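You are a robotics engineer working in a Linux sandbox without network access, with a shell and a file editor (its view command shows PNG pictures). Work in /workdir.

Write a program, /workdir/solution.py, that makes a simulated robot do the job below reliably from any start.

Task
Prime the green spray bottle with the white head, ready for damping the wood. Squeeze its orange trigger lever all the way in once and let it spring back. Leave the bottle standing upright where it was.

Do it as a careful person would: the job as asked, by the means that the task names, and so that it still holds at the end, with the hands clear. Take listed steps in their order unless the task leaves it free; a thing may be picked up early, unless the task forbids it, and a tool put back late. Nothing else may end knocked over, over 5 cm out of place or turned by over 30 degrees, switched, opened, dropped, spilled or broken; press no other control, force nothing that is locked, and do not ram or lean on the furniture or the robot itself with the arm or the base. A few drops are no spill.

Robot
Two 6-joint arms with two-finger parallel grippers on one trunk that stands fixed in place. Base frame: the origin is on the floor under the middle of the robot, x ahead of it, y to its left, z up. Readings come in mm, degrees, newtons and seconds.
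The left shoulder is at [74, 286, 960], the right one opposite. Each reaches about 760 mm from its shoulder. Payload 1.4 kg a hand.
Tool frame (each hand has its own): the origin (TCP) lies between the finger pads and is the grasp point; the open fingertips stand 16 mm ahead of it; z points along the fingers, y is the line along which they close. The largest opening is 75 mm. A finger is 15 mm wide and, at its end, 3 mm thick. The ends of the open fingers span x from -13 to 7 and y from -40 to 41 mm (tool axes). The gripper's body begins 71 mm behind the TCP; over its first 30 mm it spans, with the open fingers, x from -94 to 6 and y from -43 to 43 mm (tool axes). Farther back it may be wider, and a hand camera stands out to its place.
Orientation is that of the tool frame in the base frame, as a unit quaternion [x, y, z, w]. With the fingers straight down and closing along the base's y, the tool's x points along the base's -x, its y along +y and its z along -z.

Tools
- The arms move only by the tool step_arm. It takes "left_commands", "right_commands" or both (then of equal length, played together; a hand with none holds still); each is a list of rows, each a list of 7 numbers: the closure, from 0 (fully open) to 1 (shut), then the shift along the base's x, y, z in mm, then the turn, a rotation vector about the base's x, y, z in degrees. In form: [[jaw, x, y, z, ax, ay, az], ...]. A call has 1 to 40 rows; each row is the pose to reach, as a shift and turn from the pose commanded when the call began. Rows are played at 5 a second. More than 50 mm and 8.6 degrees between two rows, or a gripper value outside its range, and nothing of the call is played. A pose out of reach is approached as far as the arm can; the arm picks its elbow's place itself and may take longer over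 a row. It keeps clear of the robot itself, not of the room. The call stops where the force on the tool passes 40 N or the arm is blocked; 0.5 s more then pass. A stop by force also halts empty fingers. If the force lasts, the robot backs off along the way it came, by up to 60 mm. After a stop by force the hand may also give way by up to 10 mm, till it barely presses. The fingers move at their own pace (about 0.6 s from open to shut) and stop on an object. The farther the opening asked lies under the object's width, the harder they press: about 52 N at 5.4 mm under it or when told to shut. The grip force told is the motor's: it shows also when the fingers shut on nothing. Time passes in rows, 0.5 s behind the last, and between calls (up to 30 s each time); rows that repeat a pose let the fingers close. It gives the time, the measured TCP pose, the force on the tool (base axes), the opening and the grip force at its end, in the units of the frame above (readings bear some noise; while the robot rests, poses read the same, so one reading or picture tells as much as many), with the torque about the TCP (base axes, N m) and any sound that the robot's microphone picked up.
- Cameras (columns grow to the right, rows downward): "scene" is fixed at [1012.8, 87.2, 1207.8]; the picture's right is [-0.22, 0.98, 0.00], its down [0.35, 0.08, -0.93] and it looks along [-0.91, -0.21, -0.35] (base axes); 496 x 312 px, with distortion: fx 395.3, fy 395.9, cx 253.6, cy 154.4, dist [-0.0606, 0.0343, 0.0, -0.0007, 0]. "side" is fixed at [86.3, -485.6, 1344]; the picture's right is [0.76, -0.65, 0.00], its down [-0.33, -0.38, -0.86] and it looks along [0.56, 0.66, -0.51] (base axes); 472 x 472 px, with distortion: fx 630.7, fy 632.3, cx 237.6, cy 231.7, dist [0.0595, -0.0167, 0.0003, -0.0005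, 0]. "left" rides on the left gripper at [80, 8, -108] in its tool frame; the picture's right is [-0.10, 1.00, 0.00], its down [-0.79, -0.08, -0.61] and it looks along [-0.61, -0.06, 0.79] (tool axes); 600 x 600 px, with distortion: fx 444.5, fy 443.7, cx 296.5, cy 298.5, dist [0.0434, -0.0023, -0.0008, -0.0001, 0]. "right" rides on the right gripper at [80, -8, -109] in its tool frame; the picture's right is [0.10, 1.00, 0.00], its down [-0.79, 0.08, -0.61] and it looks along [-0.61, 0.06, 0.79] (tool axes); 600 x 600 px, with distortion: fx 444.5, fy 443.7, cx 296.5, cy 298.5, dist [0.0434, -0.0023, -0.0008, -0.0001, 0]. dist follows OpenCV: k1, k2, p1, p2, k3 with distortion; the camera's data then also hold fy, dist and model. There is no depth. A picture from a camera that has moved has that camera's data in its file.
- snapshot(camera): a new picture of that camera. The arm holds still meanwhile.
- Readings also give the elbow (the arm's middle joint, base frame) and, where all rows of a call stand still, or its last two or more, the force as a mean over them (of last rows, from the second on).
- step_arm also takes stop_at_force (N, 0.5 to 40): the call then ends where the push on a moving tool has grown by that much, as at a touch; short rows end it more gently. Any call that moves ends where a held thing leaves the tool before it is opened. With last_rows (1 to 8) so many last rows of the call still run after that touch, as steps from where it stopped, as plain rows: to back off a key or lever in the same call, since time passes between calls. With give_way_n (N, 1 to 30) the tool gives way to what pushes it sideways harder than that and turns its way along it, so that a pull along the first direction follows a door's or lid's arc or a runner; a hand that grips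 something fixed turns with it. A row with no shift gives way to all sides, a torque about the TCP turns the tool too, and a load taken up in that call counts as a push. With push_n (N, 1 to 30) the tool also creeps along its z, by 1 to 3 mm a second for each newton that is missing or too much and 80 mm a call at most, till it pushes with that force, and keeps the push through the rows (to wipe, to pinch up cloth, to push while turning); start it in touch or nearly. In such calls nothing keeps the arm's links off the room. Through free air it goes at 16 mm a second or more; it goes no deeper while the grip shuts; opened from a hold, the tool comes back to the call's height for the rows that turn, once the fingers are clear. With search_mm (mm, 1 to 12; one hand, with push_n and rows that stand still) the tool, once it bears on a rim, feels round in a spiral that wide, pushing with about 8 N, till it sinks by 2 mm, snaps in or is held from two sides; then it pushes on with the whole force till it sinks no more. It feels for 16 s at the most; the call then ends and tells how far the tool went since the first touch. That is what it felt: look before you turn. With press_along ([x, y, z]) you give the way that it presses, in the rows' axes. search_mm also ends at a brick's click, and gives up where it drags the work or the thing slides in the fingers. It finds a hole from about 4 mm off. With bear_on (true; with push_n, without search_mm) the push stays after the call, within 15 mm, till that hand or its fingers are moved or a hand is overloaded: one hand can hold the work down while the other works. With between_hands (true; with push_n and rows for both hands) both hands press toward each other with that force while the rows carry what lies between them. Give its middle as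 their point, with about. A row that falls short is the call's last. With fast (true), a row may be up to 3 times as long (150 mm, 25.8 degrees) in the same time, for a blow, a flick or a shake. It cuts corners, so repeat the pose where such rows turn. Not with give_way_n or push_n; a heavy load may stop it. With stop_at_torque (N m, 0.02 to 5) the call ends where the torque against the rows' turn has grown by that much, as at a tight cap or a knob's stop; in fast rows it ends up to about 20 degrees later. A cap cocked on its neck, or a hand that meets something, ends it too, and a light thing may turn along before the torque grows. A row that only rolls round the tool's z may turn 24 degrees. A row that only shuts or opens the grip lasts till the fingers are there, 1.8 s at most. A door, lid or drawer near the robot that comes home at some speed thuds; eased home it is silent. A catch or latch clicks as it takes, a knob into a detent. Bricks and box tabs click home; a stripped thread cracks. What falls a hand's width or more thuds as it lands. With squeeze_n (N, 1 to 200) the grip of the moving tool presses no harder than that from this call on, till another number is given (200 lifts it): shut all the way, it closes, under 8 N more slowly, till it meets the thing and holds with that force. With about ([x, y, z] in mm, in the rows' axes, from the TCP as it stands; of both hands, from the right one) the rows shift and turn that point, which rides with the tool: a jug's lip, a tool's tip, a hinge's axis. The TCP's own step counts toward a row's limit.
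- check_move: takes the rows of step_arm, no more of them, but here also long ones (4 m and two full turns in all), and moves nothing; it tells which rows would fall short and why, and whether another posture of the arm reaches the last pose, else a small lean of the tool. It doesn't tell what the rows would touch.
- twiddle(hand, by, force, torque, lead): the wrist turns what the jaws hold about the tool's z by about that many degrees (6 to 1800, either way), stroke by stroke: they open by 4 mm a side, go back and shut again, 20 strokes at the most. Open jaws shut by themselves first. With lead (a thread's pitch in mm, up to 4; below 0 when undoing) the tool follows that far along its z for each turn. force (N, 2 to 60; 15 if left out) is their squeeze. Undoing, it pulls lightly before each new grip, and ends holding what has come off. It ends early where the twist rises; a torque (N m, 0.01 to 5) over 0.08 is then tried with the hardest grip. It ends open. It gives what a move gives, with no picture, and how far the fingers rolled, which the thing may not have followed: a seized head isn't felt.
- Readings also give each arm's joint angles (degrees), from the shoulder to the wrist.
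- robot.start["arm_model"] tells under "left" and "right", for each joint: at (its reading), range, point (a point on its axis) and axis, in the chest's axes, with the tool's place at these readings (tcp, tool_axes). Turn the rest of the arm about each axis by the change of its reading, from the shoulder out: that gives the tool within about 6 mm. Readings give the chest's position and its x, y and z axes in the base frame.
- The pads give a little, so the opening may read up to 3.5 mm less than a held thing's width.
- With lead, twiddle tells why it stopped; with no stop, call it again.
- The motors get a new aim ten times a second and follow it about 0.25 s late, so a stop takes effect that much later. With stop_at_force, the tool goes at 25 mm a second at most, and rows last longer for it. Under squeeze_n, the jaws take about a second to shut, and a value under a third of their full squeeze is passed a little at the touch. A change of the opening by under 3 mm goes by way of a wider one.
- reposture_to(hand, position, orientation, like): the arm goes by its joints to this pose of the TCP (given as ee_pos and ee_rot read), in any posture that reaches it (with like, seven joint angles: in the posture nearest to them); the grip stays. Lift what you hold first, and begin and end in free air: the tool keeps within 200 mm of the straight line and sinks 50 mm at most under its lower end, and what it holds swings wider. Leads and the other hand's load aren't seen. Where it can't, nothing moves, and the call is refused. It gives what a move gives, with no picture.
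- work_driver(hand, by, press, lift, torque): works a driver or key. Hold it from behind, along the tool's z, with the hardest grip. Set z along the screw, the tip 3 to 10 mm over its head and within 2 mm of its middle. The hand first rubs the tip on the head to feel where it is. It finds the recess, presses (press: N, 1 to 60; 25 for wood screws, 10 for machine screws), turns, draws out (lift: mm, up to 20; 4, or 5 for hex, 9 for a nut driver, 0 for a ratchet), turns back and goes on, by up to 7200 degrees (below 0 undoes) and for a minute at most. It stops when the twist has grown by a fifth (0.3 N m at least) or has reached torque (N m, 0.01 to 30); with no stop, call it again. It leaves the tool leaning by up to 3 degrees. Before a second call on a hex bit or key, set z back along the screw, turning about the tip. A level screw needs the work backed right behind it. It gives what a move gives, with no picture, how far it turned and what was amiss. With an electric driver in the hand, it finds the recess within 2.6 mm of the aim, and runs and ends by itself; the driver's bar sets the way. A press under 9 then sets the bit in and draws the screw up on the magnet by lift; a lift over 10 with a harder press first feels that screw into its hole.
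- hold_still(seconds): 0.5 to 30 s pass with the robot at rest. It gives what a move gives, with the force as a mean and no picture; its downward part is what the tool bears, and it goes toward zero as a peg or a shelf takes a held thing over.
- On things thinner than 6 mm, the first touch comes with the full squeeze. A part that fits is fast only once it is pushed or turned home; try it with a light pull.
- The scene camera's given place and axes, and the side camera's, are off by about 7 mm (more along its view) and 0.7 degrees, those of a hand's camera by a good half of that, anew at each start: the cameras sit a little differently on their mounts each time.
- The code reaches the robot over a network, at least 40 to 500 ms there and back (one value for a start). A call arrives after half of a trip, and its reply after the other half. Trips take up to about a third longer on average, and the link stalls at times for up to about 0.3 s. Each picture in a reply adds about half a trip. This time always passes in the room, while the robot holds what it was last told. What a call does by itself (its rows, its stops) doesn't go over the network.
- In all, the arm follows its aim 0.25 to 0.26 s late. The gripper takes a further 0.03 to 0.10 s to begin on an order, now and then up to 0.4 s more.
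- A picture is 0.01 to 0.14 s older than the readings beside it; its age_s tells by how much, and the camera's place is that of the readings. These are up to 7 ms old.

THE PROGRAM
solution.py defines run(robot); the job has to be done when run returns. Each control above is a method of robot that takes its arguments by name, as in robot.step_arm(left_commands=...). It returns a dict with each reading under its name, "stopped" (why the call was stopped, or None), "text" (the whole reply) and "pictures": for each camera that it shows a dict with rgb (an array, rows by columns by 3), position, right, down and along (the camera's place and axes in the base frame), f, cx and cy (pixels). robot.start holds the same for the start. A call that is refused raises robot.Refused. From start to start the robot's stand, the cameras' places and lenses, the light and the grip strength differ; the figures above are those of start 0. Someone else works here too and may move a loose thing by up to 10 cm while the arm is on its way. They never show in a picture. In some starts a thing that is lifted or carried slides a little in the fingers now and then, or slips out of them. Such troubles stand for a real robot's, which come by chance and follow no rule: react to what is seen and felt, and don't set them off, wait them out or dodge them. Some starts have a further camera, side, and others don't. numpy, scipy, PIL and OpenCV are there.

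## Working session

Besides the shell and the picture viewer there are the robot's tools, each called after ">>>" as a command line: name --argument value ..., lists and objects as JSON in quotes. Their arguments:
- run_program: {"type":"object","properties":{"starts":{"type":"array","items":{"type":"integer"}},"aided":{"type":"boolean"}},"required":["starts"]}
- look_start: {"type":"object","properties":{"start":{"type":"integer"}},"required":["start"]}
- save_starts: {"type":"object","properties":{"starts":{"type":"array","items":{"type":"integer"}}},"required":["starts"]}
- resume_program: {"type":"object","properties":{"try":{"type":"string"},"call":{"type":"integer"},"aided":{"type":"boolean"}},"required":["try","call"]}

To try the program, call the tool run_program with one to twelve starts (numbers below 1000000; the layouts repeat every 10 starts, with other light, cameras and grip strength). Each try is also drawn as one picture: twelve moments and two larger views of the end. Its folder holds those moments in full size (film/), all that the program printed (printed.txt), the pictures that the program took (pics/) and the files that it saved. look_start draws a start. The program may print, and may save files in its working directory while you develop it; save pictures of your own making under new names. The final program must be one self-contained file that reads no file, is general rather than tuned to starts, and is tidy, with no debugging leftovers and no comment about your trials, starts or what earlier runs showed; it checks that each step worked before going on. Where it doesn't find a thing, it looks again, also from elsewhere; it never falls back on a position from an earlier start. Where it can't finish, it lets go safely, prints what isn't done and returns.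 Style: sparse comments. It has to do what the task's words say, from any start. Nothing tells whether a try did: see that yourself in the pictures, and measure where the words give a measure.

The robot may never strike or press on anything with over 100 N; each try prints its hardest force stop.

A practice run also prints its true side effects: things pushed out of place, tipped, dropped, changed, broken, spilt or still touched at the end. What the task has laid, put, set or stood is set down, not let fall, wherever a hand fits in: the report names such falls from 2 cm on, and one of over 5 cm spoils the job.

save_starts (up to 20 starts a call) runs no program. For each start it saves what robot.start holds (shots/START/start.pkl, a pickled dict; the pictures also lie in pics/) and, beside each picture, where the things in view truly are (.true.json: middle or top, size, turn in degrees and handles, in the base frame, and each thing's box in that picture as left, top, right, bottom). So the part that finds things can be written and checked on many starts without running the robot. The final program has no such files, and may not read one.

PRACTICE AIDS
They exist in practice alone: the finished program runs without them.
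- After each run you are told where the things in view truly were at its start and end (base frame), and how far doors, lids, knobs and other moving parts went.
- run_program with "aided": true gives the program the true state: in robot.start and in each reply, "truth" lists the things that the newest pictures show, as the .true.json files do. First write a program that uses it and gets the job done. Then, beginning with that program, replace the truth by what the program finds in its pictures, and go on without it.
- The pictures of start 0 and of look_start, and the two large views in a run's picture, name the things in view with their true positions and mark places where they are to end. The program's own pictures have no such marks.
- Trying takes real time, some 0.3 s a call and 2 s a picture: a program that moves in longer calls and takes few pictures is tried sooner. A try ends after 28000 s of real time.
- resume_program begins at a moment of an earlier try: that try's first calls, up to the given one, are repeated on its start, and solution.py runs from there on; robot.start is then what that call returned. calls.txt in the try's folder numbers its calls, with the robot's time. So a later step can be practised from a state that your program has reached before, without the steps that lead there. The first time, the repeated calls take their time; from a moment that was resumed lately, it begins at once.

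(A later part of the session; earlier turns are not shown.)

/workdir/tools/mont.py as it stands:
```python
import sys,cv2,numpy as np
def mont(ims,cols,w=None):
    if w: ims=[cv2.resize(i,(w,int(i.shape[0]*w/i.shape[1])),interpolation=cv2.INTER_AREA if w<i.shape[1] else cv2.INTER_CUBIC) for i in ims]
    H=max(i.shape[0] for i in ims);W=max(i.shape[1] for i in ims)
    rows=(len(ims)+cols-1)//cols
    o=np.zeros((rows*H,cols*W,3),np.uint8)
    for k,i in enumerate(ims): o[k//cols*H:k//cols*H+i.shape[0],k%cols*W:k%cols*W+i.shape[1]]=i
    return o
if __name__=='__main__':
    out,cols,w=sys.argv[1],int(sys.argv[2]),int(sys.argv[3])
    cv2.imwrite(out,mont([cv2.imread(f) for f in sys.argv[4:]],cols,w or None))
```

View /workdir/v/scene.png

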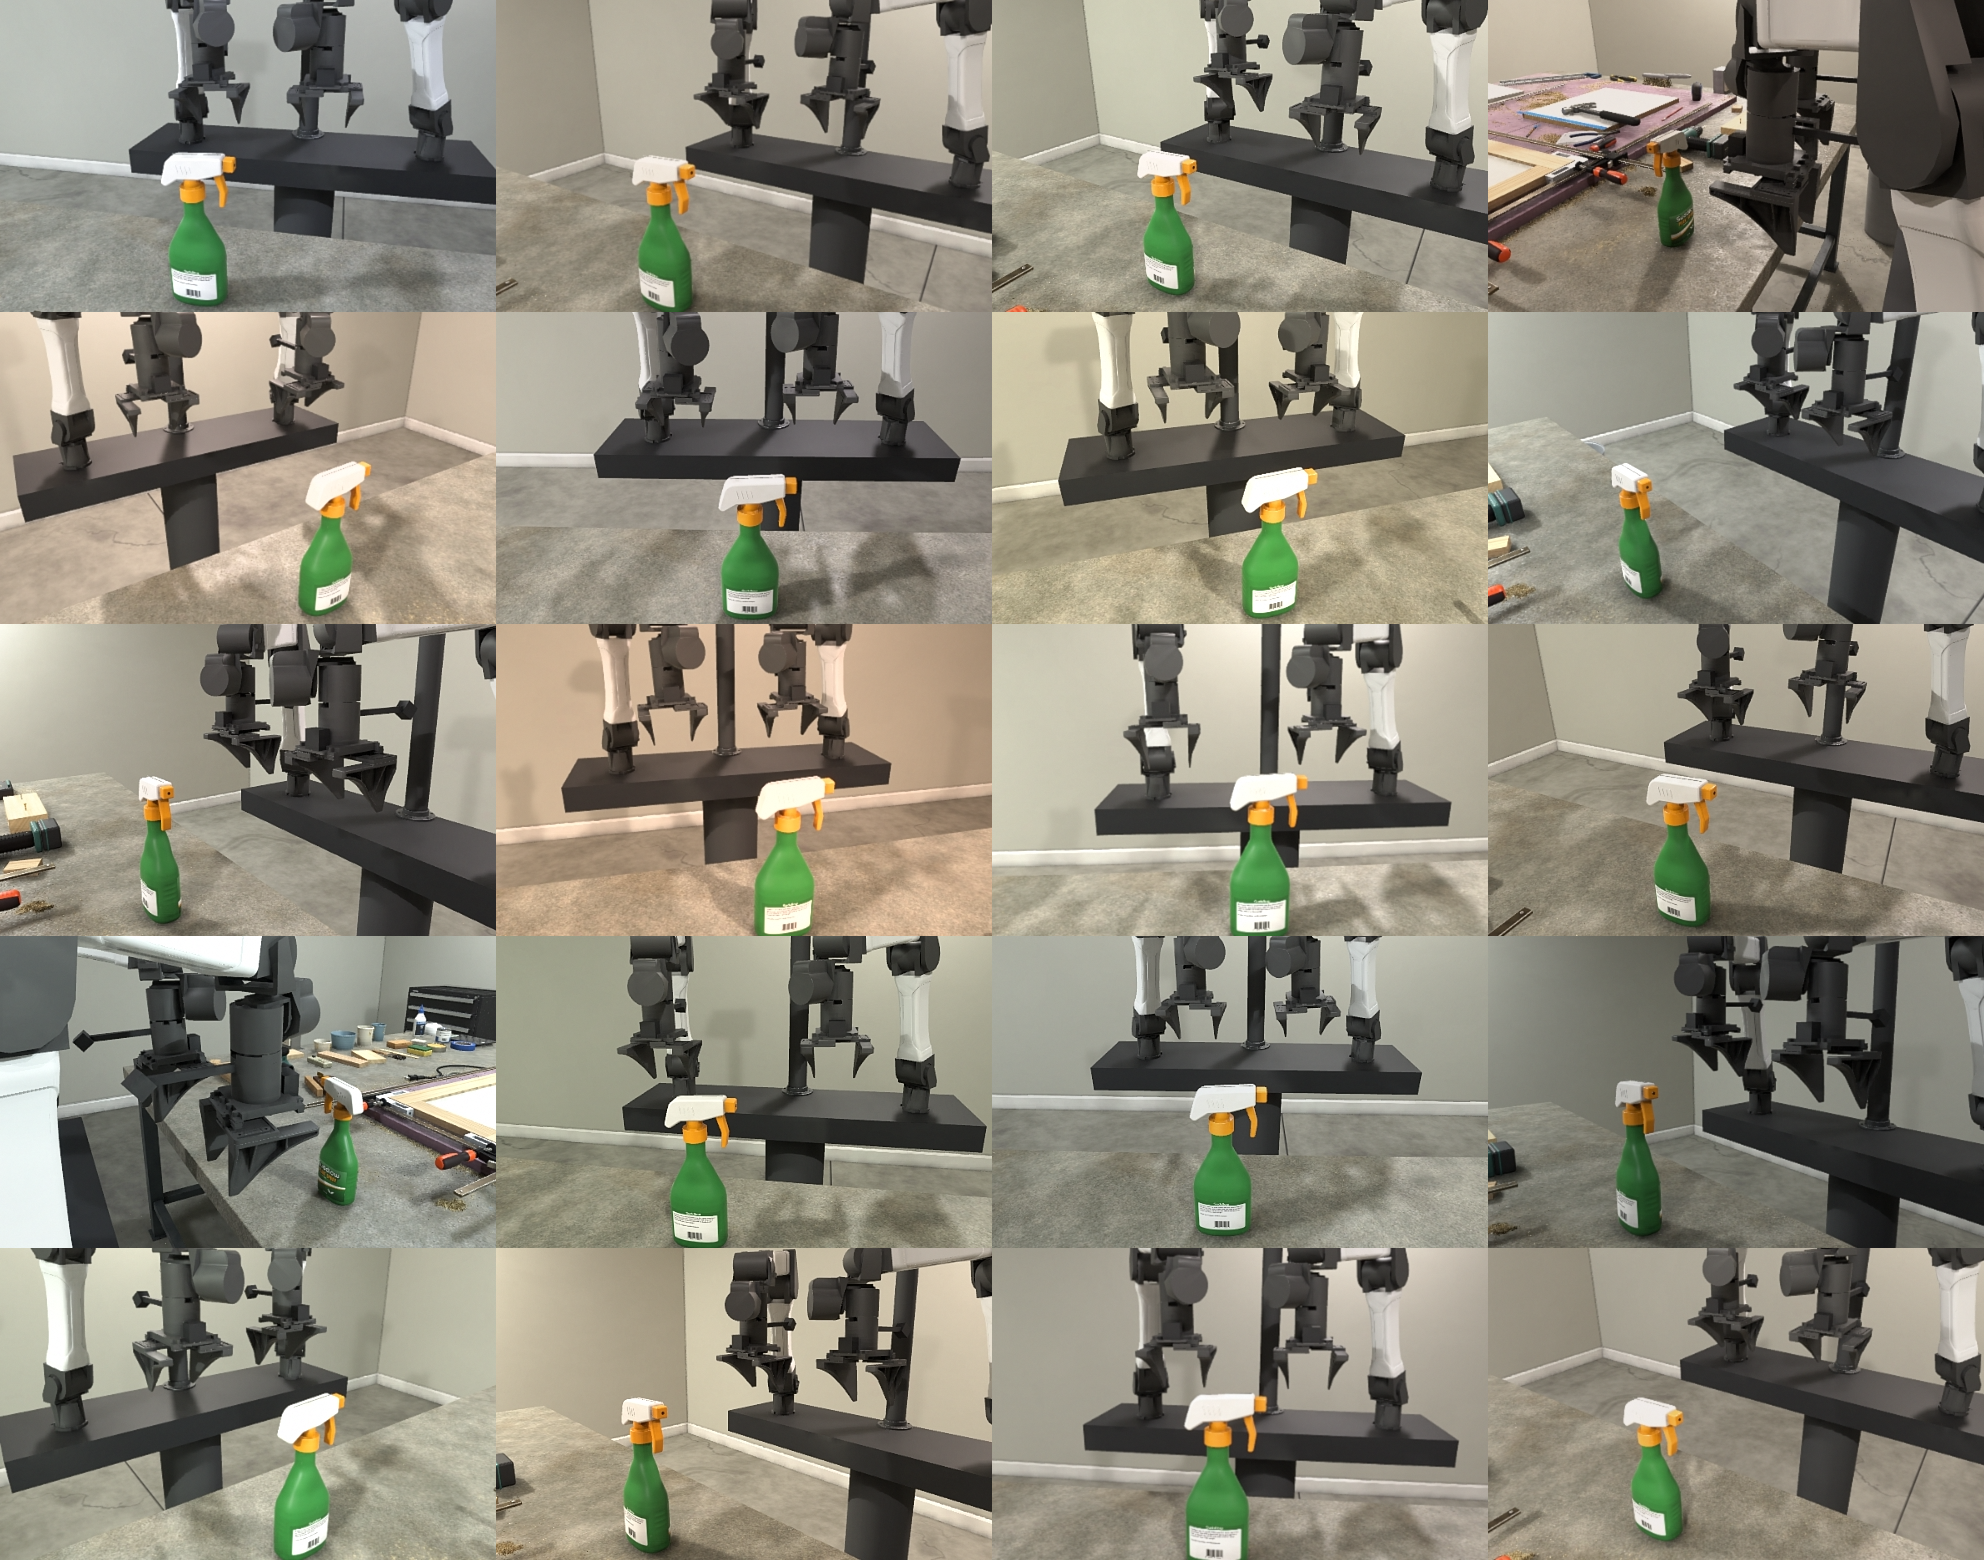

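View /workdir/v/side.png

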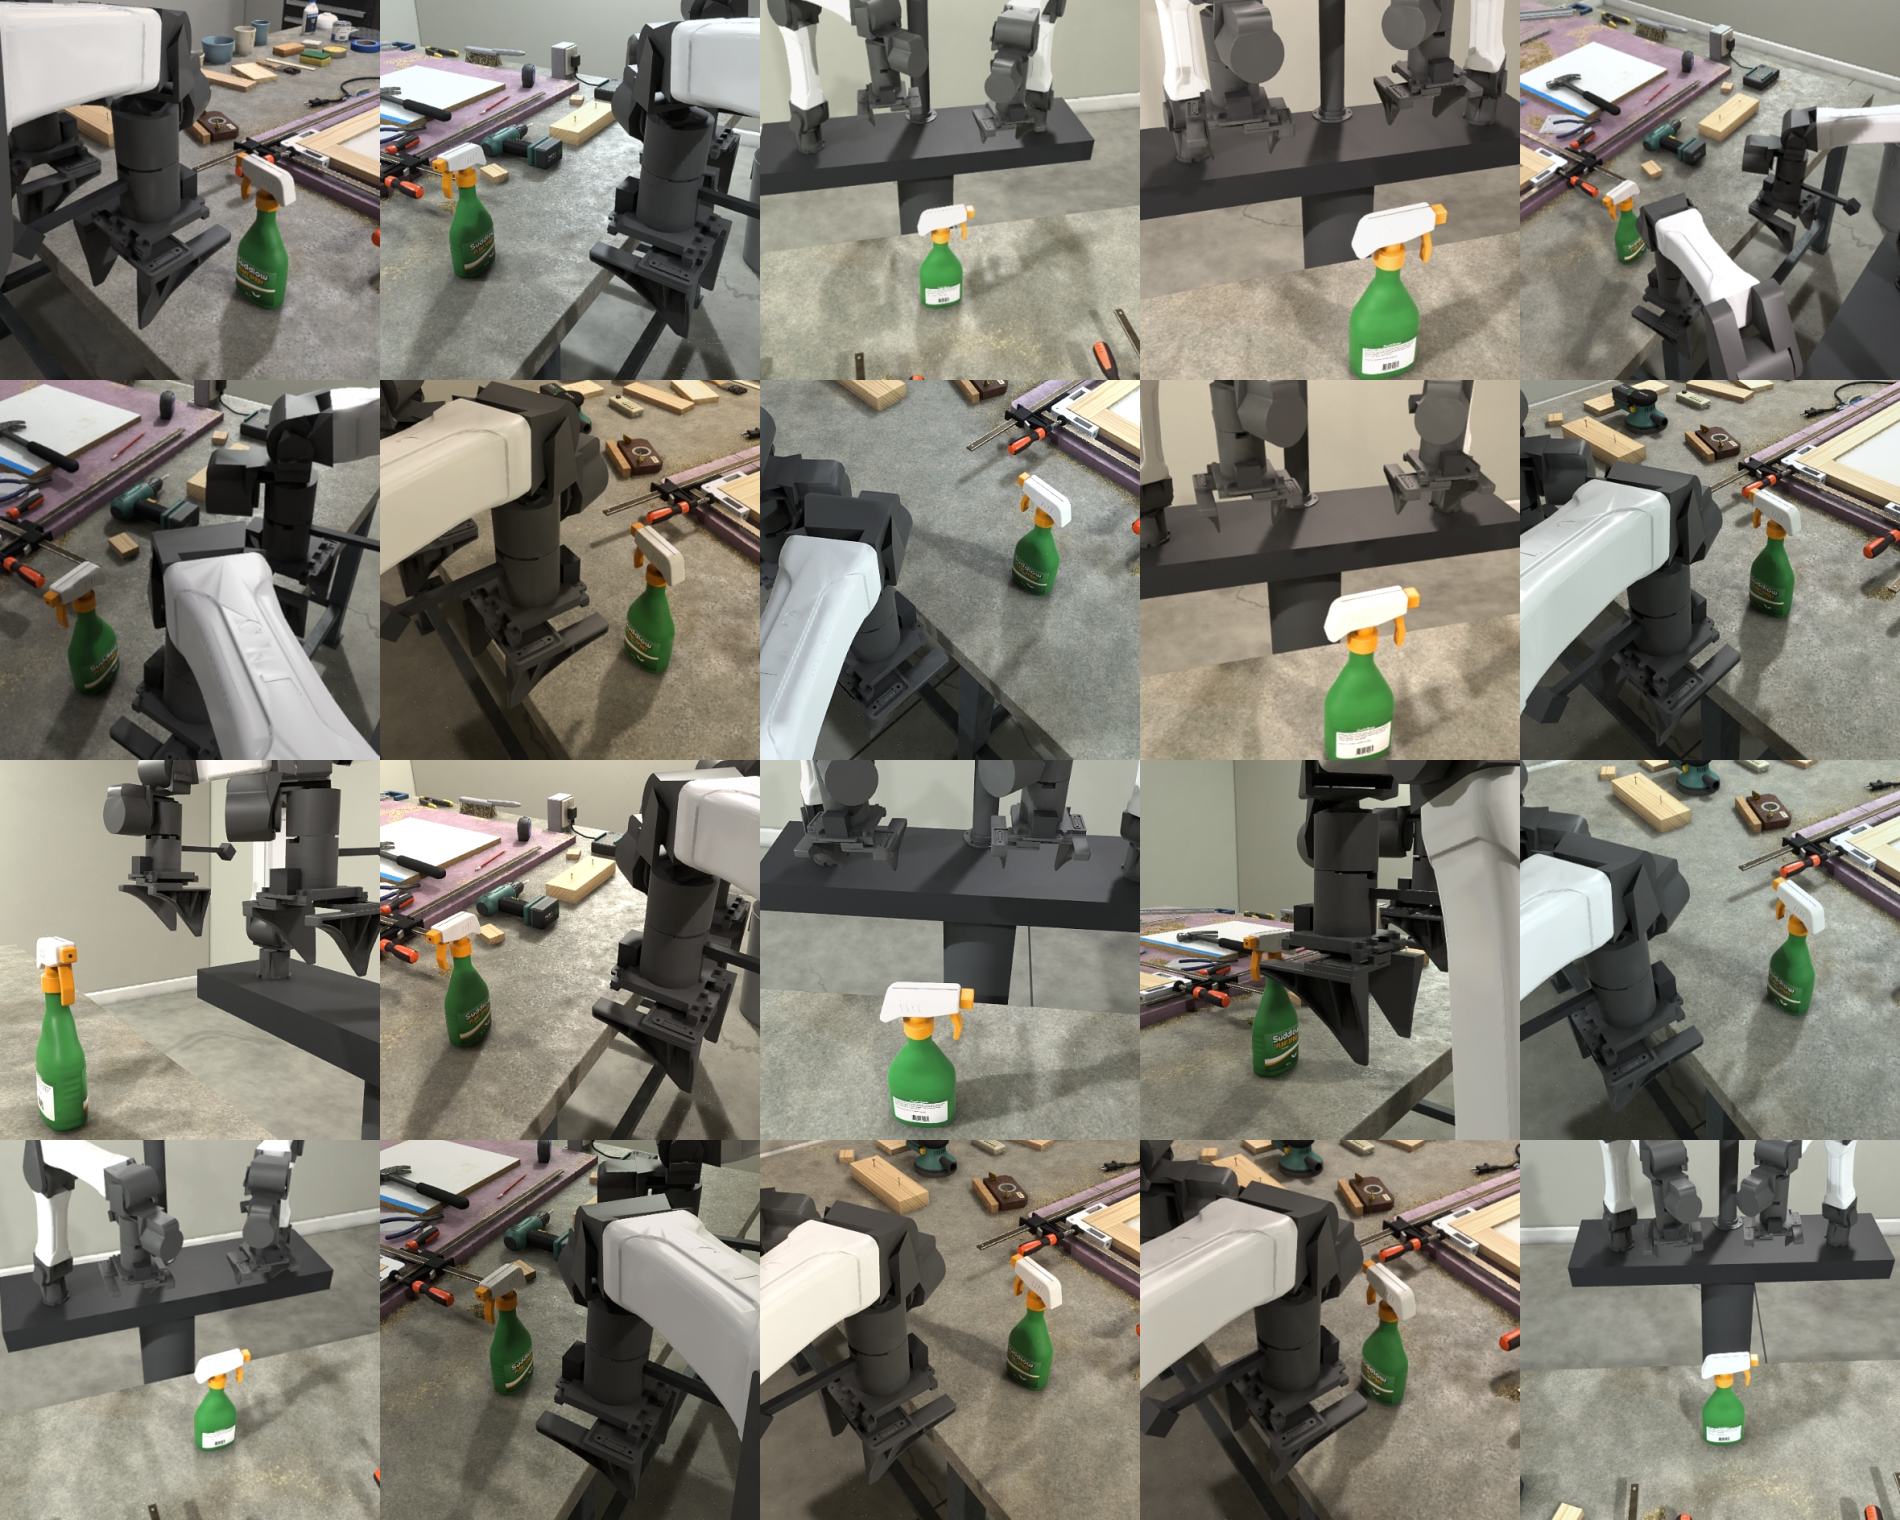

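```bash
cd /workdir; cat > tools/z1.py <<'E'
import cv2,json,numpy as np,sys
sys.path.insert(0,'tools');from mont import mont
ims=[]
for i,c in [(18,'scene'),(10,'scene'),(8,'side'),(12,'side'),(10,'side'),(3,'side')]:
    im=cv2.imread(f'shots/{i}/pics/000_{c}.png');t=json.load(open(f'shots/{i}/pics/000_{c}.true.json'))
    b=[x for x in t['things'] if x['name']=='water spray bottle'][0]['box']
    cx=(b[0]+b[2])//2
    x0=max(cx-65,0)
    cr=im[b[1]-10:b[1]+110,x0:x0+130]
    ims.append(cv2.resize(cr,None,fx=5,fy=5,interpolation=cv2.INTER_CUBIC))
cv2.imwrite('v/z.png',mont(ims,3))
ims=[]
for i,c,b in [(13,'side',(130,130,400,400)),(10,'side',(110,60,380,330)),(0,'side',(60,190,330,460))]:
    im=cv2.imread(f'shots/{i}/pics/000_{c}.png')
    cr=im[b[1]:b[3],b[0]:b[2]]
    cr=(255*(cr/255.)**0.55).astype(np.uint8)
    ims.append(cv2.resize(cr,None,fx=2.4,fy=2.4,interpolation=cv2.INTER_CUBIC))
cv2.imwrite('v/z2.png',mont(ims,3))
E
python3 tools/z1.py
```

```text
(no output)
```

View /workdir/v/z.png

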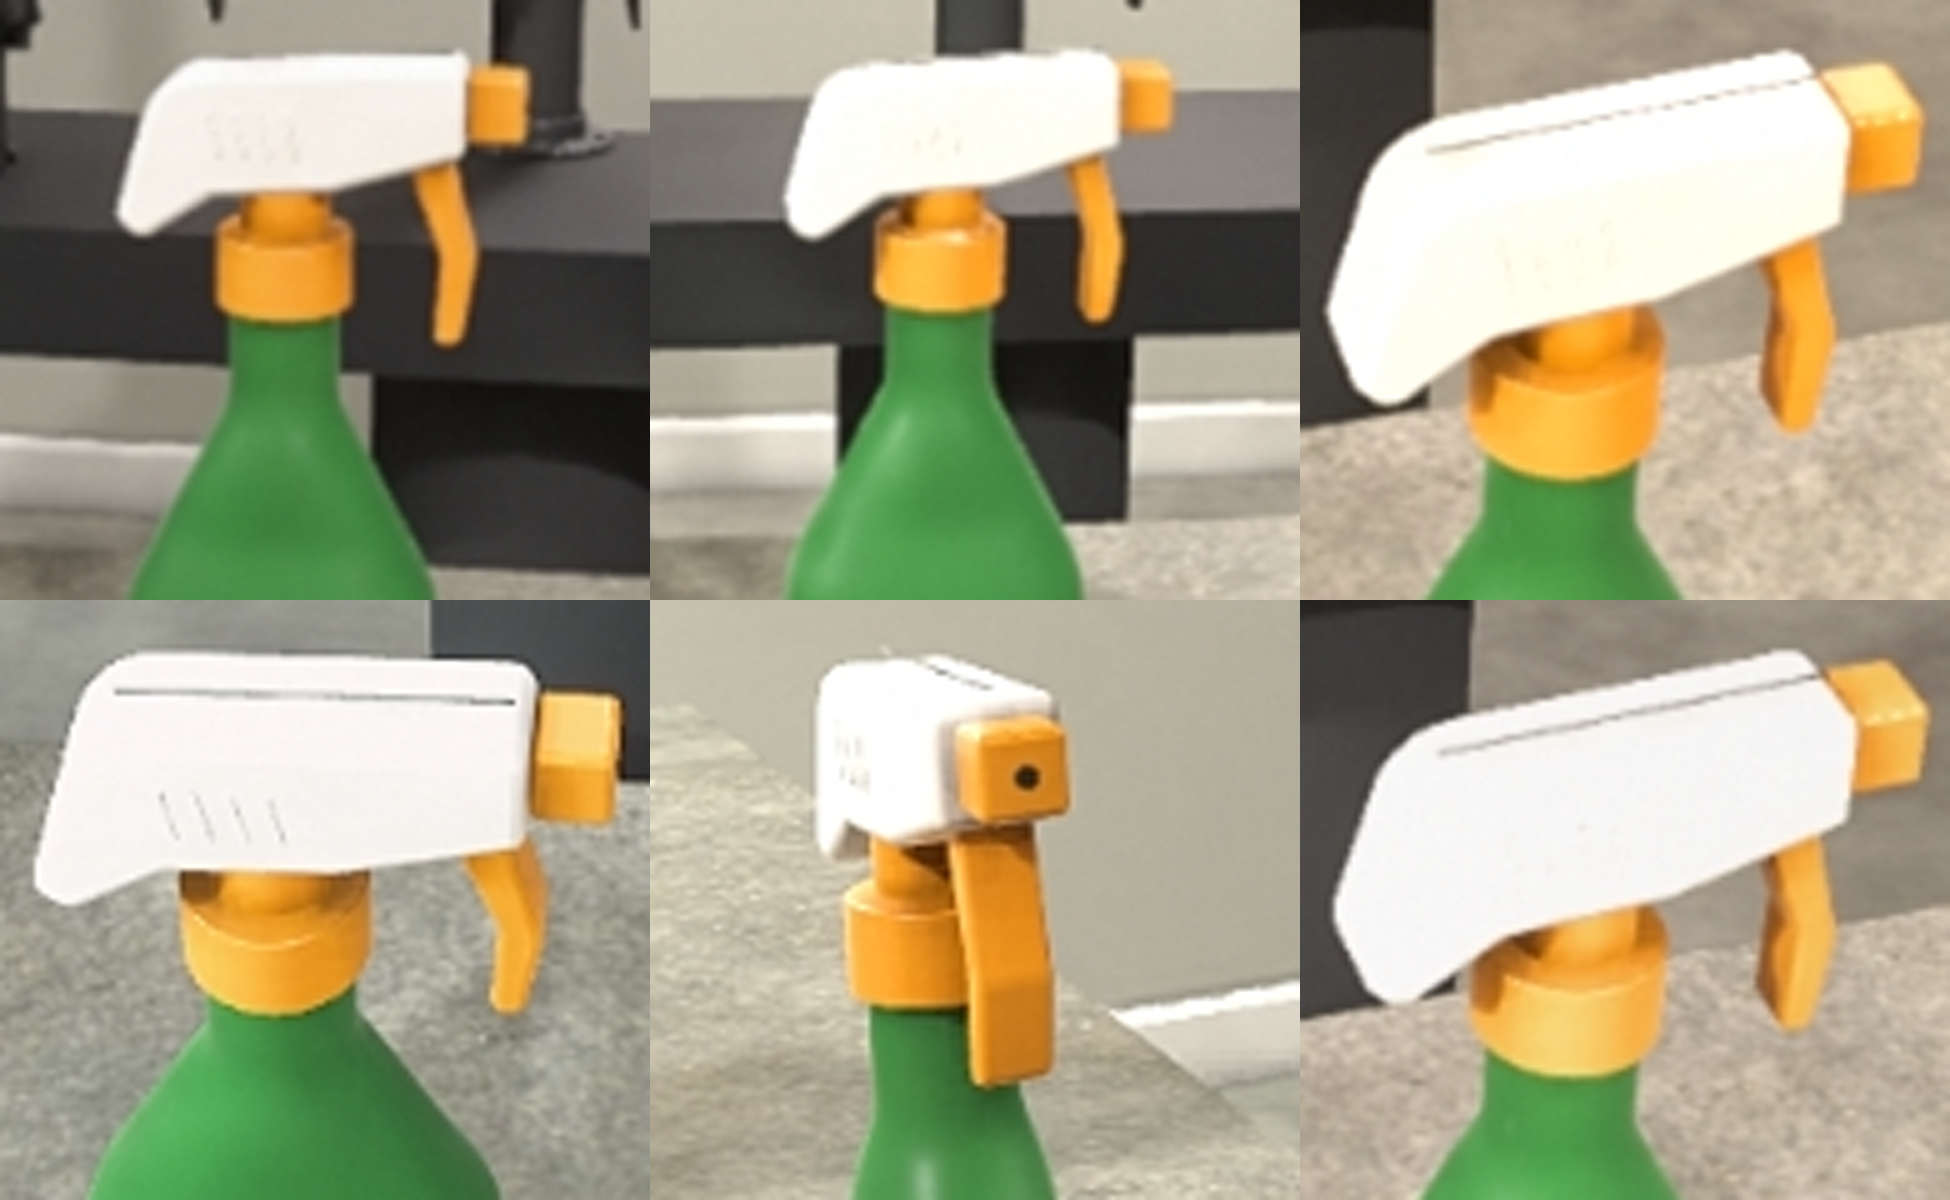

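View /workdir/v/z2.png

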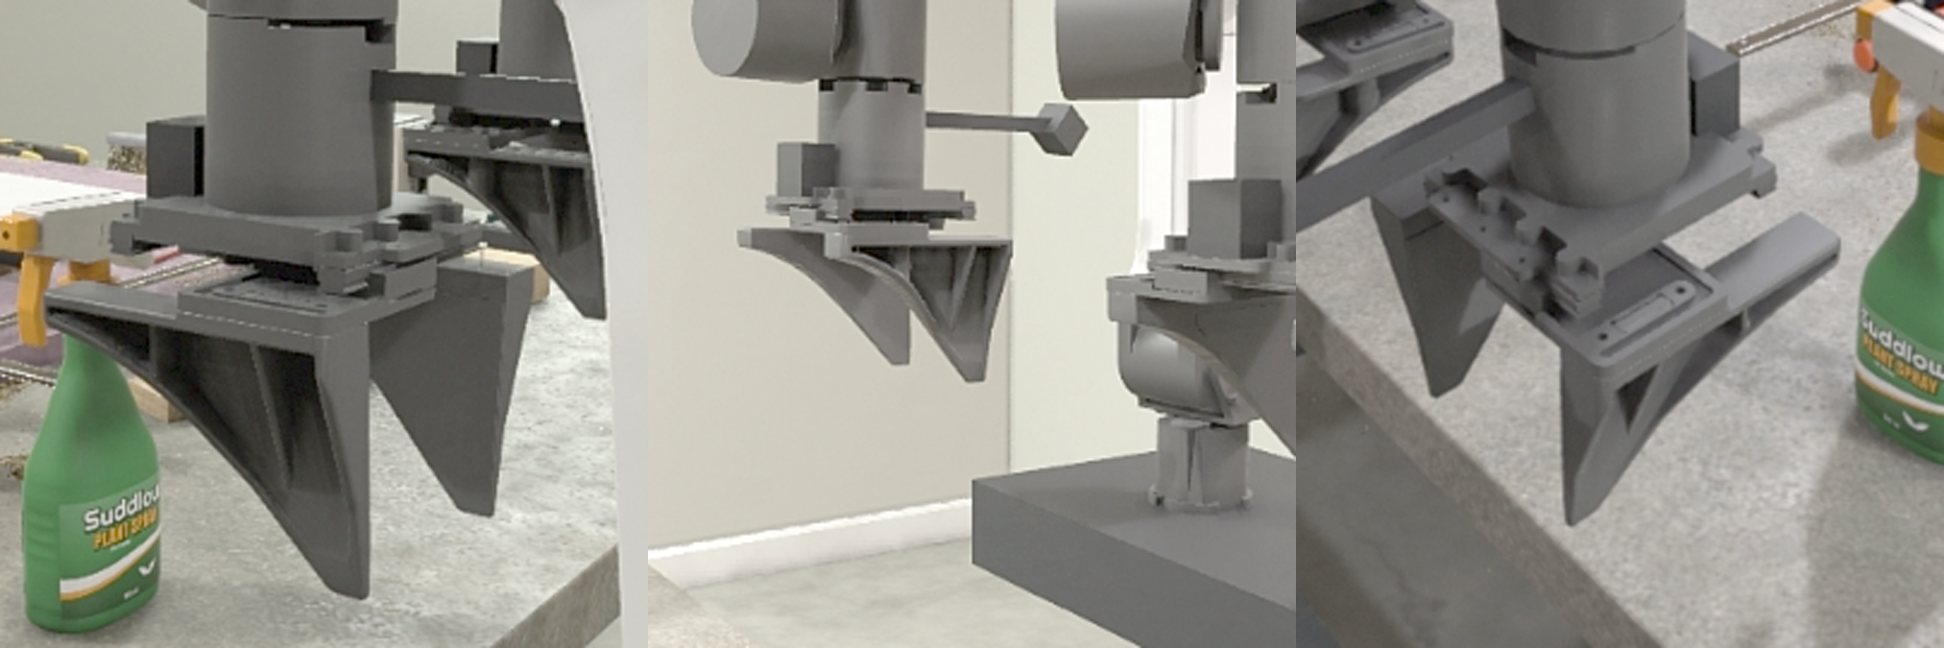

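```bash
cd /workdir; cat > tools/kin.py <<'E'
import pickle,numpy as np
from scipy.spatial.transform import Rotation as Rot
from scipy.optimize import least_squares
d=pickle.load(open('shots/0/start.pkl','rb'))
chest=np.array(d['chest position'])
def fk(m,q,links=False):
    R=np.eye(3);t=np.zeros(3);pts=[]
    for a,p,q0,qi in zip(m['axis'],m['point'],m['at'],q):
        a=np.array(a);p=np.array(p)
        pts.append(R@p+t+chest)
        r=Rot.from_rotvec(a*np.radians(qi-q0)).as_matrix()
        t=t+R@(p-r@p);R=R@r
    out=R@np.array(m['tcp'])+t+chest,R@np.array(m['tool_axes']).T
    return out+(np.array(pts),) if links else out
J=[0,1,3,4,5,6]
def ik(m,p,R,q0=None):
    rg=np.array(m['range'])[J]
    def full(x):
        q=np.zeros(7);q[J]=x;return q
    def f(x):
        a,b=fk(m,full(x));return np.r_[a-p,Rot.from_matrix(b@R.T).as_rotvec()*200]
    r=least_squares(f,np.array(m['at'] if q0 is None else q0)[J]*[1,1,1,0,1,1],bounds=(rg[:,0],rg[:,1]))
    return full(r.x),np.linalg.norm(r.fun)
def ori(yaw,up):
    R0=np.array([[0,0,1],[0,1,0],[-1,0,0]],float)
    return Rot.from_euler('z',yaw,degrees=True).as_matrix()@Rot.from_euler('y',-up,degrees=True).as_matrix()@R0
if __name__=='__main__':
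    np.set_printoptions(precision=0,suppress=True,linewidth=200)
    for h in('right','left'):
      for up in (0,15):
        for p in [(345,-80),(445,-80),(565,-80),(445,-30),(665,-30),(765,-30),(445,70),(665,70)]:
            m=d['arm_model'][h]
            q,e=ik(m,np.array([*p,965.]),ori(0,up))
            print(h,up,p,q,round(e,1),fk(m,q,1)[2][4],fk(m,q,1)[2][5])
E
python3 tools/kin.py
```

```text
right 0 (345, -80) [ 62.   5.   0. 157. -72. 152.   0.] 0.0 [ 143. -145. 1009.] [ 179.  -80. 1048.]
right 0 (445, -80) [ 45.  15.   0. 143. -68. 135.   0.] 0.0 [ 226. -132. 1009.] [ 279.  -80. 1048.]
right 0 (565, -80) [ 33.  30.   0. 119. -59. 123.   0.] 0.0 [ 337. -120. 1009.] [ 399.  -80. 1048.]
right 0 (445, -30) [ 51.  21.   0. 134. -65. 141.   0.] 0.0 [ 232.  -88. 1009.] [ 279.  -30. 1048.]
right 0 (665, -30) [ 32.  49.   0.  83. -43. 122.   0.] 0.0 [ 436.  -69. 1009.] [ 499.  -30. 1048.]
right 0 (765, -30) [ 27.  77.   0.  30. -17. 117.   0.] 0.0 [ 533.  -63. 1009.] [ 599.  -30. 1048.]
right 0 (445, 70) [ 59.  34.   0. 112. -56. 149.   0.] 0.0 [ 241.    6. 1009.] [ 279.   70. 1048.]
right 0 (665, 70) [ 40.  64.   0.  55. -29. 130.   0.] 0.0 [ 442.   22. 1009.] [ 499.   70. 1048.]
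right 15 (345, -80) [ 61.  10.   0. 158. -88. 150.  -9.] 37.0 [ 144. -147.  993.] [ 176.  -89. 1044.]
right 15 (445, -80) [ 45.  23.   0. 144. -88. 134.  -8.] 25.8 [ 227. -131.  979.] [ 272.  -85. 1032.]
right 15 (565, -80) [ 33.  41.   0. 120. -88. 122.  -9.] 3.2 [ 335. -119.  946.] [ 384.  -86. 1006.]
right 15 (445, -30) [ 51.  29.   0. 134. -88. 140. -11.] 22.3 [232. -85. 971.] [ 271.  -37. 1027.]
right 15 (665, -30) [ 32.  58.   0.  85. -70. 121.  -9.] 0.0 [433. -67. 942.] [ 483.  -36. 1002.]
right 15 (765, -30) [ 27.  81.   0.  36. -44. 116.  -7.] 0.0 [530. -62. 943.] [ 583.  -35. 1002.]
right 15 (445, 70) [ 60.  44.   0. 111. -88. 147. -19.] 12.2 [241.  11. 949.] [ 268.   57. 1013.]
right 15 (665, 70) [ 41.  71.   0.  57. -58. 129. -12.] 0.0 [440.  25. 940.] [ 483.   61. 1002.]
left 0 (345, -80) [ 73.  29.   0. 121. -60. 163.  -0.] 0.0 [ 157.   -9. 1009.] [ 179.  -80. 1049.]
left 0 (445, -80) [ 60.  36.   0. 109. -55. 150.  -0.] 0.0 [ 242.  -16. 1009.] [ 279.  -80. 1049.]
left 0 (565, -80) [ 48.  48.   0.  86. -44. 138.  -0.] 0.0 [ 349.  -25. 1009.] [ 399.  -80. 1049.]
left 0 (445, -30) [ 56.  29.   0. 121. -60. 146.  -0.] 0.0 [ 238.   32. 1009.] [ 279.  -30. 1049.]
left 0 (665, -30) [ 37.  57.   0.  69. -36. 127.  -0.] 0.0 [ 440.   14. 1009.] [ 499.  -30. 1049.]
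left 0 (765, -30) [ 31.  85.   0.  14. -11. 119.  -0.] 21.4 [ 518.   25. 1001.] [ 580.  -13. 1043.]
left 0 (445, 70) [ 46.  17.   0. 141. -68. 136.  -0.] 0.0 [ 228.  124. 1009.] [ 279.   70. 1049.]
left 0 (665, 70) [ 28.  46.   0.  91. -46. 118.  -0.] 0.0 [ 433.  104. 1009.] [ 499.   70. 1049.]
left 15 (345, -80) [ 72.  37.   0. 121. -88. 159. -20.] 29.5 [159. -11. 968.] [ 175.  -64. 1030.]
left 15 (445, -80) [ 60.  46.   0. 109. -88. 148. -20.] 10.9 [242. -21. 946.] [ 268.  -67. 1012.]
left 15 (565, -80) [ 49.  58.   0.  86. -76. 137. -16.] 0.0 [348. -28. 937.] [ 383.  -69. 1001.]
left 15 (445, -30) [ 57.  38.   0. 121. -88. 145. -15.] 16.7 [238.  28. 959.] [ 270.  -20. 1020.]
left 15 (665, -30) [ 37.  65.   0.  70. -64. 126. -11.] 0.0 [437.  12. 941.] [ 483.  -22. 1002.]
left 15 (765, -30) [ 31.  91.   0.  14. -32. 118.  -8.] 18.6 [518.  22. 946.] [ 569.   -9. 1005.]
left 15 (445, 70) [ 47.  24.   0. 142. -88. 136.  -9.] 25.2 [228. 122. 977.] [ 272.   75. 1031.]
left 15 (665, 70) [ 28.  54.   0.  92. -73. 117.  -8.] 0.0 [430. 103. 943.] [ 483.   75. 1002.]
```

```bash
cd /workdir; cat > solution.py <<'E'
import pickle,numpy as np
from scipy.spatial.transform import Rotation as Rot
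def ori(yaw,up):
    R0=np.array([[0,0,1],[0,1,0],[-1,0,0]],float)
    return Rot.from_euler('z',yaw,degrees=True)*Rot.from_euler('y',-up,degrees=True)*Rot.from_matrix(R0)
class A:
    def __init__(s,robot):
        s.r=robot;s.last=robot.start;s.log=[]
        s.cmd={h:s.pose(h) for h in('left','right')}
    def pose(s,h): return np.array(s.last[h+'_ee_pos'],float),Rot.from_quat(s.last[h+'_ee_rot'])
    def go(s,h,p,R,jaw=0,v=30,w=6):
        p0,R0=s.cmd[h];d=np.array(p)-p0;rv=(R*R0.inv()).as_rotvec(degrees=True)
        n=int(max(np.linalg.norm(d)/v,np.linalg.norm(rv)/w))+1
        rows=[[jaw,*(d*k/n),*(rv*k/n)] for k in list(range(1,n+1))+[n,n]]
        s.last=s.r.step_arm(**{h+'_commands':[[float(x) for x in r] for r in rows]})
        s.cmd[h]=(np.array(p,float),R)
        pm,Rm=s.pose(h)
        print(h,'err',np.round(pm-p,1),np.round((Rm*R.inv()).as_rotvec(degrees=True),1),s.last['stopped'],list(s.last['pictures']),s.last[h+'_joint angles'],s.last[h+'_wrist_force'],s.last['time_s'])
    def snap(s,c,name):
        r=s.r.snapshot(camera=c);s.log.append((name,c,r));return r
def run(robot):
    a=A(robot)
    T={t['name']:t for t in robot.start['truth']}
    b=np.array(T['water spray bottle']['centre']);b[2]=0
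    a.go('left',[280,280,1020],ori(0,-90))
    print(a.last['text'])
    a.go('right',[330,-150,1040],ori(0,-60))
    cam=np.array([80,-8,-109.])
    for yaw in (0,35,70):
        R=ori(yaw,-37.6)
        c=b+[0,0,975]-Rot.from_euler('z',yaw,degrees=True).apply([270,0,0])
        a.go('right',c-R.apply(cam),R)
        a.snap('right',f'level{yaw}')
    a.go('right',b+[-150,-80,965],ori(20,-20))
    a.go('right',b+[-150,0,965],ori(0,0));a.snap('right','s150')
    a.go('right',b+[-100,0,965],ori(0,0));a.snap('right','s100')
    a.go('right',b+[-65,5,965],ori(0,0));a.snap('right','s65');a.snap('scene','s65');a.snap('side','s65')
    R=ori(-80,-37.6);cam=np.array([80,8,-108.])
    c=b+[-40,270,975]
    a.go('left',c-R.apply(cam),R);a.snap('left','l1')
    a.go('right',b+[-150,0,965],ori(0,0),jaw=0.5);a.snap('right','half');a.snap('left','l2')
    pickle.dump(a.log,open('log.pkl','wb'))
E
```

```text
(no output)
```

>>> run_program --starts '[0]' --aided true

```text
start 0: the program ran to its end; ended at 37 s after 22 calls; force stops 0; side effects: none; picture: runs/002_start0/film.png
truly, at the start (base frame, mm): water spray bottle trigger middle [565.0, -61.0, 980.0], turned to -0.0 degrees (shut 0.0, open 20.0); water spray bottle middle [565.0, -92.0, 912.0], turned -90.0 degrees
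truly, at the end (base frame, mm): water spray bottle trigger middle [565.0, -61.0, 980.0], turned to -0.0 degrees (shut 0.0, open 20.0); water spray bottle middle [565.0, -92.0, 912.0], turned -90.0 degrees; left long clamp screw handle middle [801.0, 132.0, 852.0], turned to 0.0 degrees (shut -3888.0, open 216.0); left long clamp clutch tab middle [839.0, 167.0, 853.0], turned to -0.0 degrees (shut 0.0, open 9.0); left long clamp sliding jaw middle [854.0, 184.0, 853.0], slid to 876.5 (shut 68.0, open 1000.0); right long clamp screw handle middle [806.0, -177.0, 852.0], turned to -0.0 degrees (shut -3024.0, open 1080.0); left long clamp swivel pad middle [908.0, 126.0, 852.0], slid to 0.0 (shut -27.0, open 2.0); right long clamp clutch tab middle [850.0, -227.0, 853.0], turned to -0.0 degrees (shut 0.0, open 9.0)
truly, parts that move: water spray bottle trigger turns from 0 (shut) to 20 (open) degrees: -0 at the start, -0 to -0 on the way, -0 at the end; right long clamp screw handle turns from -3024 (shut) to 1080 (open) degrees: -0 at the start, -0 to -0 on the way, -0 at the end; right long clamp clutch tab turns from 0 (shut) to 9 (open) degrees: -0 at the start, -0 to -0 on the way, -0 at the end; right long clamp sliding jaw slides from 68 (shut) to 1000 (open) mm: 871.4 at the start, 871.4 to 871.4 on the way, 871.4 at the end; right long clamp swivel pad slides from -21 (shut) to 8 (open) mm: -0 at the start, -0 to -0 on the way, -0 at the end; left long clamp screw handle turns from -3888 (shut) to 216 (open) degrees: 0 at the start, 0 to 0 on the way, 0 at the end; left long clamp clutch tab turns from 0 (shut) to 9 (open) degrees: -0 at the start, -0 to -0 on the way, -0 at the end; left long clamp sliding jaw slides from 68 (shut) to 1000 (open) mm: 876.5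 at the start, 876.5 to 876.5 on the way, 876.5 at the end
left err [ 3.5  0.7 -2.3] [0.2 0.1 0.2] None [] [4.2, -0.3, 0.0, 96.3, 84.1, 90.2, 4.4] [0.6, -0.4, -0.2] 2.8
time_s: 2.8
left_ee_pos: [283.5, 280.7, 1017.7]
left_ee_rot: [-0.002, 1.0, 0.002, -0.001]
left_wrist_force: [0.6, -0.4, -0.2]
left_mean force: [1.72, -0.46, -0.48]
left_ft_torque: [0.06, -0.04, 0.07]
left_gripper_width: 75.1
left_grasp_force: 0.1
left_joint angles: [4.2, -0.3, 0.0, 96.3, 84.1, 90.2, 4.4]
left_elbow: [79.8, 295.1, 1224.4]
right_ee_pos: [292.5, -155.0, 996.7]
right_ee_rot: [-0.003, 1.0, -0.001, -0.007]
right_wrist_force: [0.0, -0.2, 0.4]
right_mean force: [-0.12, -0.04, -0.12]
right_ft_torque: [0.0, -0.02, 0.0]
right_gripper_width: 75.1
right_grasp_force: 0.0
right_joint angles: [27.5, 9.5, 0.0, 90.6, 80.6, 89.7, 27.3]
right_elbow: [116.0, -271.6, 1219.5]
left joints allow a turn about the tool's z of: [130.0, -120.0]
chest position: [-0.2, -0.0, 959.9]
chest axes: [[1.0, 0.0, 0.0], [0.0, 1.0, 0.0], [0.0, 0.0, 1.0]]
right err [ 0.7  0.3 -0.9] [-0.2  0.5 -0.1] None [] [33.6, -5.8, 0.0, 98.2, 62.3, 106.0, 29.9] [1.5, 0.6, 1.1] 5.4
right err [-0.4 -1.3  4.1] [ 0.6 -0.1 -0.2] None [] [38.9, 4.8, 0.0, 112.5, 17.1, 119.7, 26.8] [0.0, -2.0, 1.2] 7.8
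right err [-1.7  0.2 -2.7] [-0.   0.3 -0.4] None [] [14.4, -1.4, 0.0, 121.4, 9.7, 74.0, -12.6] [-2.1, 0.8, -1.9] 11.2
right err [-2.5  0.8  0.6] [-0.3  0.3 -0.3] None [] [-1.8, 25.7, 0.0, 82.5, 49.9, 41.4, -61.5] [-6.5, 1.9, -1.5] 14.4
right err [ 1.8 -0.3  0.1] [-0.1 -0.1  0.4] None [] [19.4, -15.5, 0.0, 149.1, -23.6, 89.1, -0.5] [3.4, 0.2, 0.9] 18.5
right err [-0.8 -1.4 -1.1] [0.2 0.4 0.2] None [] [47.6, 9.8, 0.0, 150.3, -69.4, 137.3, 0.8] [-1.8, -2.8, 2.4] 21.0
right err [-2.9 -0.8  3.2] [ 0.8 -0.3  0. ] None [] [41.3, 15.6, 0.0, 142.1, -68.0, 131.3, 0.5] [-1.9, -0.8, 1.0] 23.4
right err [-2.7  0.2  2. ] [ 0.7 -0.3 -0.1] None [] [38.2, 20.8, 0.0, 134.5, -65.7, 128.3, 0.4] [-2.8, -1.2, 1.0] 26.0
left err [1.  2.7 3.2] [ 0.5 -0.5  0.8] None [] [18.1, 41.1, 0.0, 59.1, 47.6, 46.5, -48.2] [-12.2, 2.5, -4.1] 32.7
right err [ 1.5  2.1 -3.8] [0.2 0.5 0.1] None [] [47.8, 11.4, 0.0, 149.4, -70.1, 137.7, 0.7] [2.7, 1.8, -1.1] 35.4
```

```bash
cd /workdir; ls -R runs/002_start0 | head -60; cat runs/002_start0/calls.txt | cut -c1-200 | head -8; python3 tools/mont.py v/a.png 3 0 runs/002_start0/pics/*_right.png runs/002_start0/pics/*_left.png
```

```text
runs/002_start0:
calls.txt
film
film.png
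log.pkl
pics
printed.txt
solution.py

runs/002_start0/film:
00_0s.png
01_6s.png
02_6s.png
03_11s.png
04_19s.png
05_19s.png
06_24s.png
07_24s.png
08_27s.png
09_33s.png
10_33s.png
11_37s.png

runs/002_start0/pics:
000_left.json
000_left.png
000_right.json
000_right.png
000_scene.json
000_scene.png
000_side.json
000_side.png
005_right.json
005_right.png
008_right.json
008_right.png
010_right.json
010_right.png
014_right.json
014_right.png
016_right.json
016_right.png
019_right.json
019_right.png
020_scene.json
020_scene.png
021_side.json
021_side.png
024_left.json
024_left.png
026_right.json
026_right.png
027_left.json
027_left.png
1 2.8 s step_arm
2 5.4 s step_arm
3 7.8 s step_arm
4 8.3 s snapshot
5 11.2 s step_arm
6 11.6 s snapshot
7 14.4 s step_arm
8 14.9 s snapshot
```

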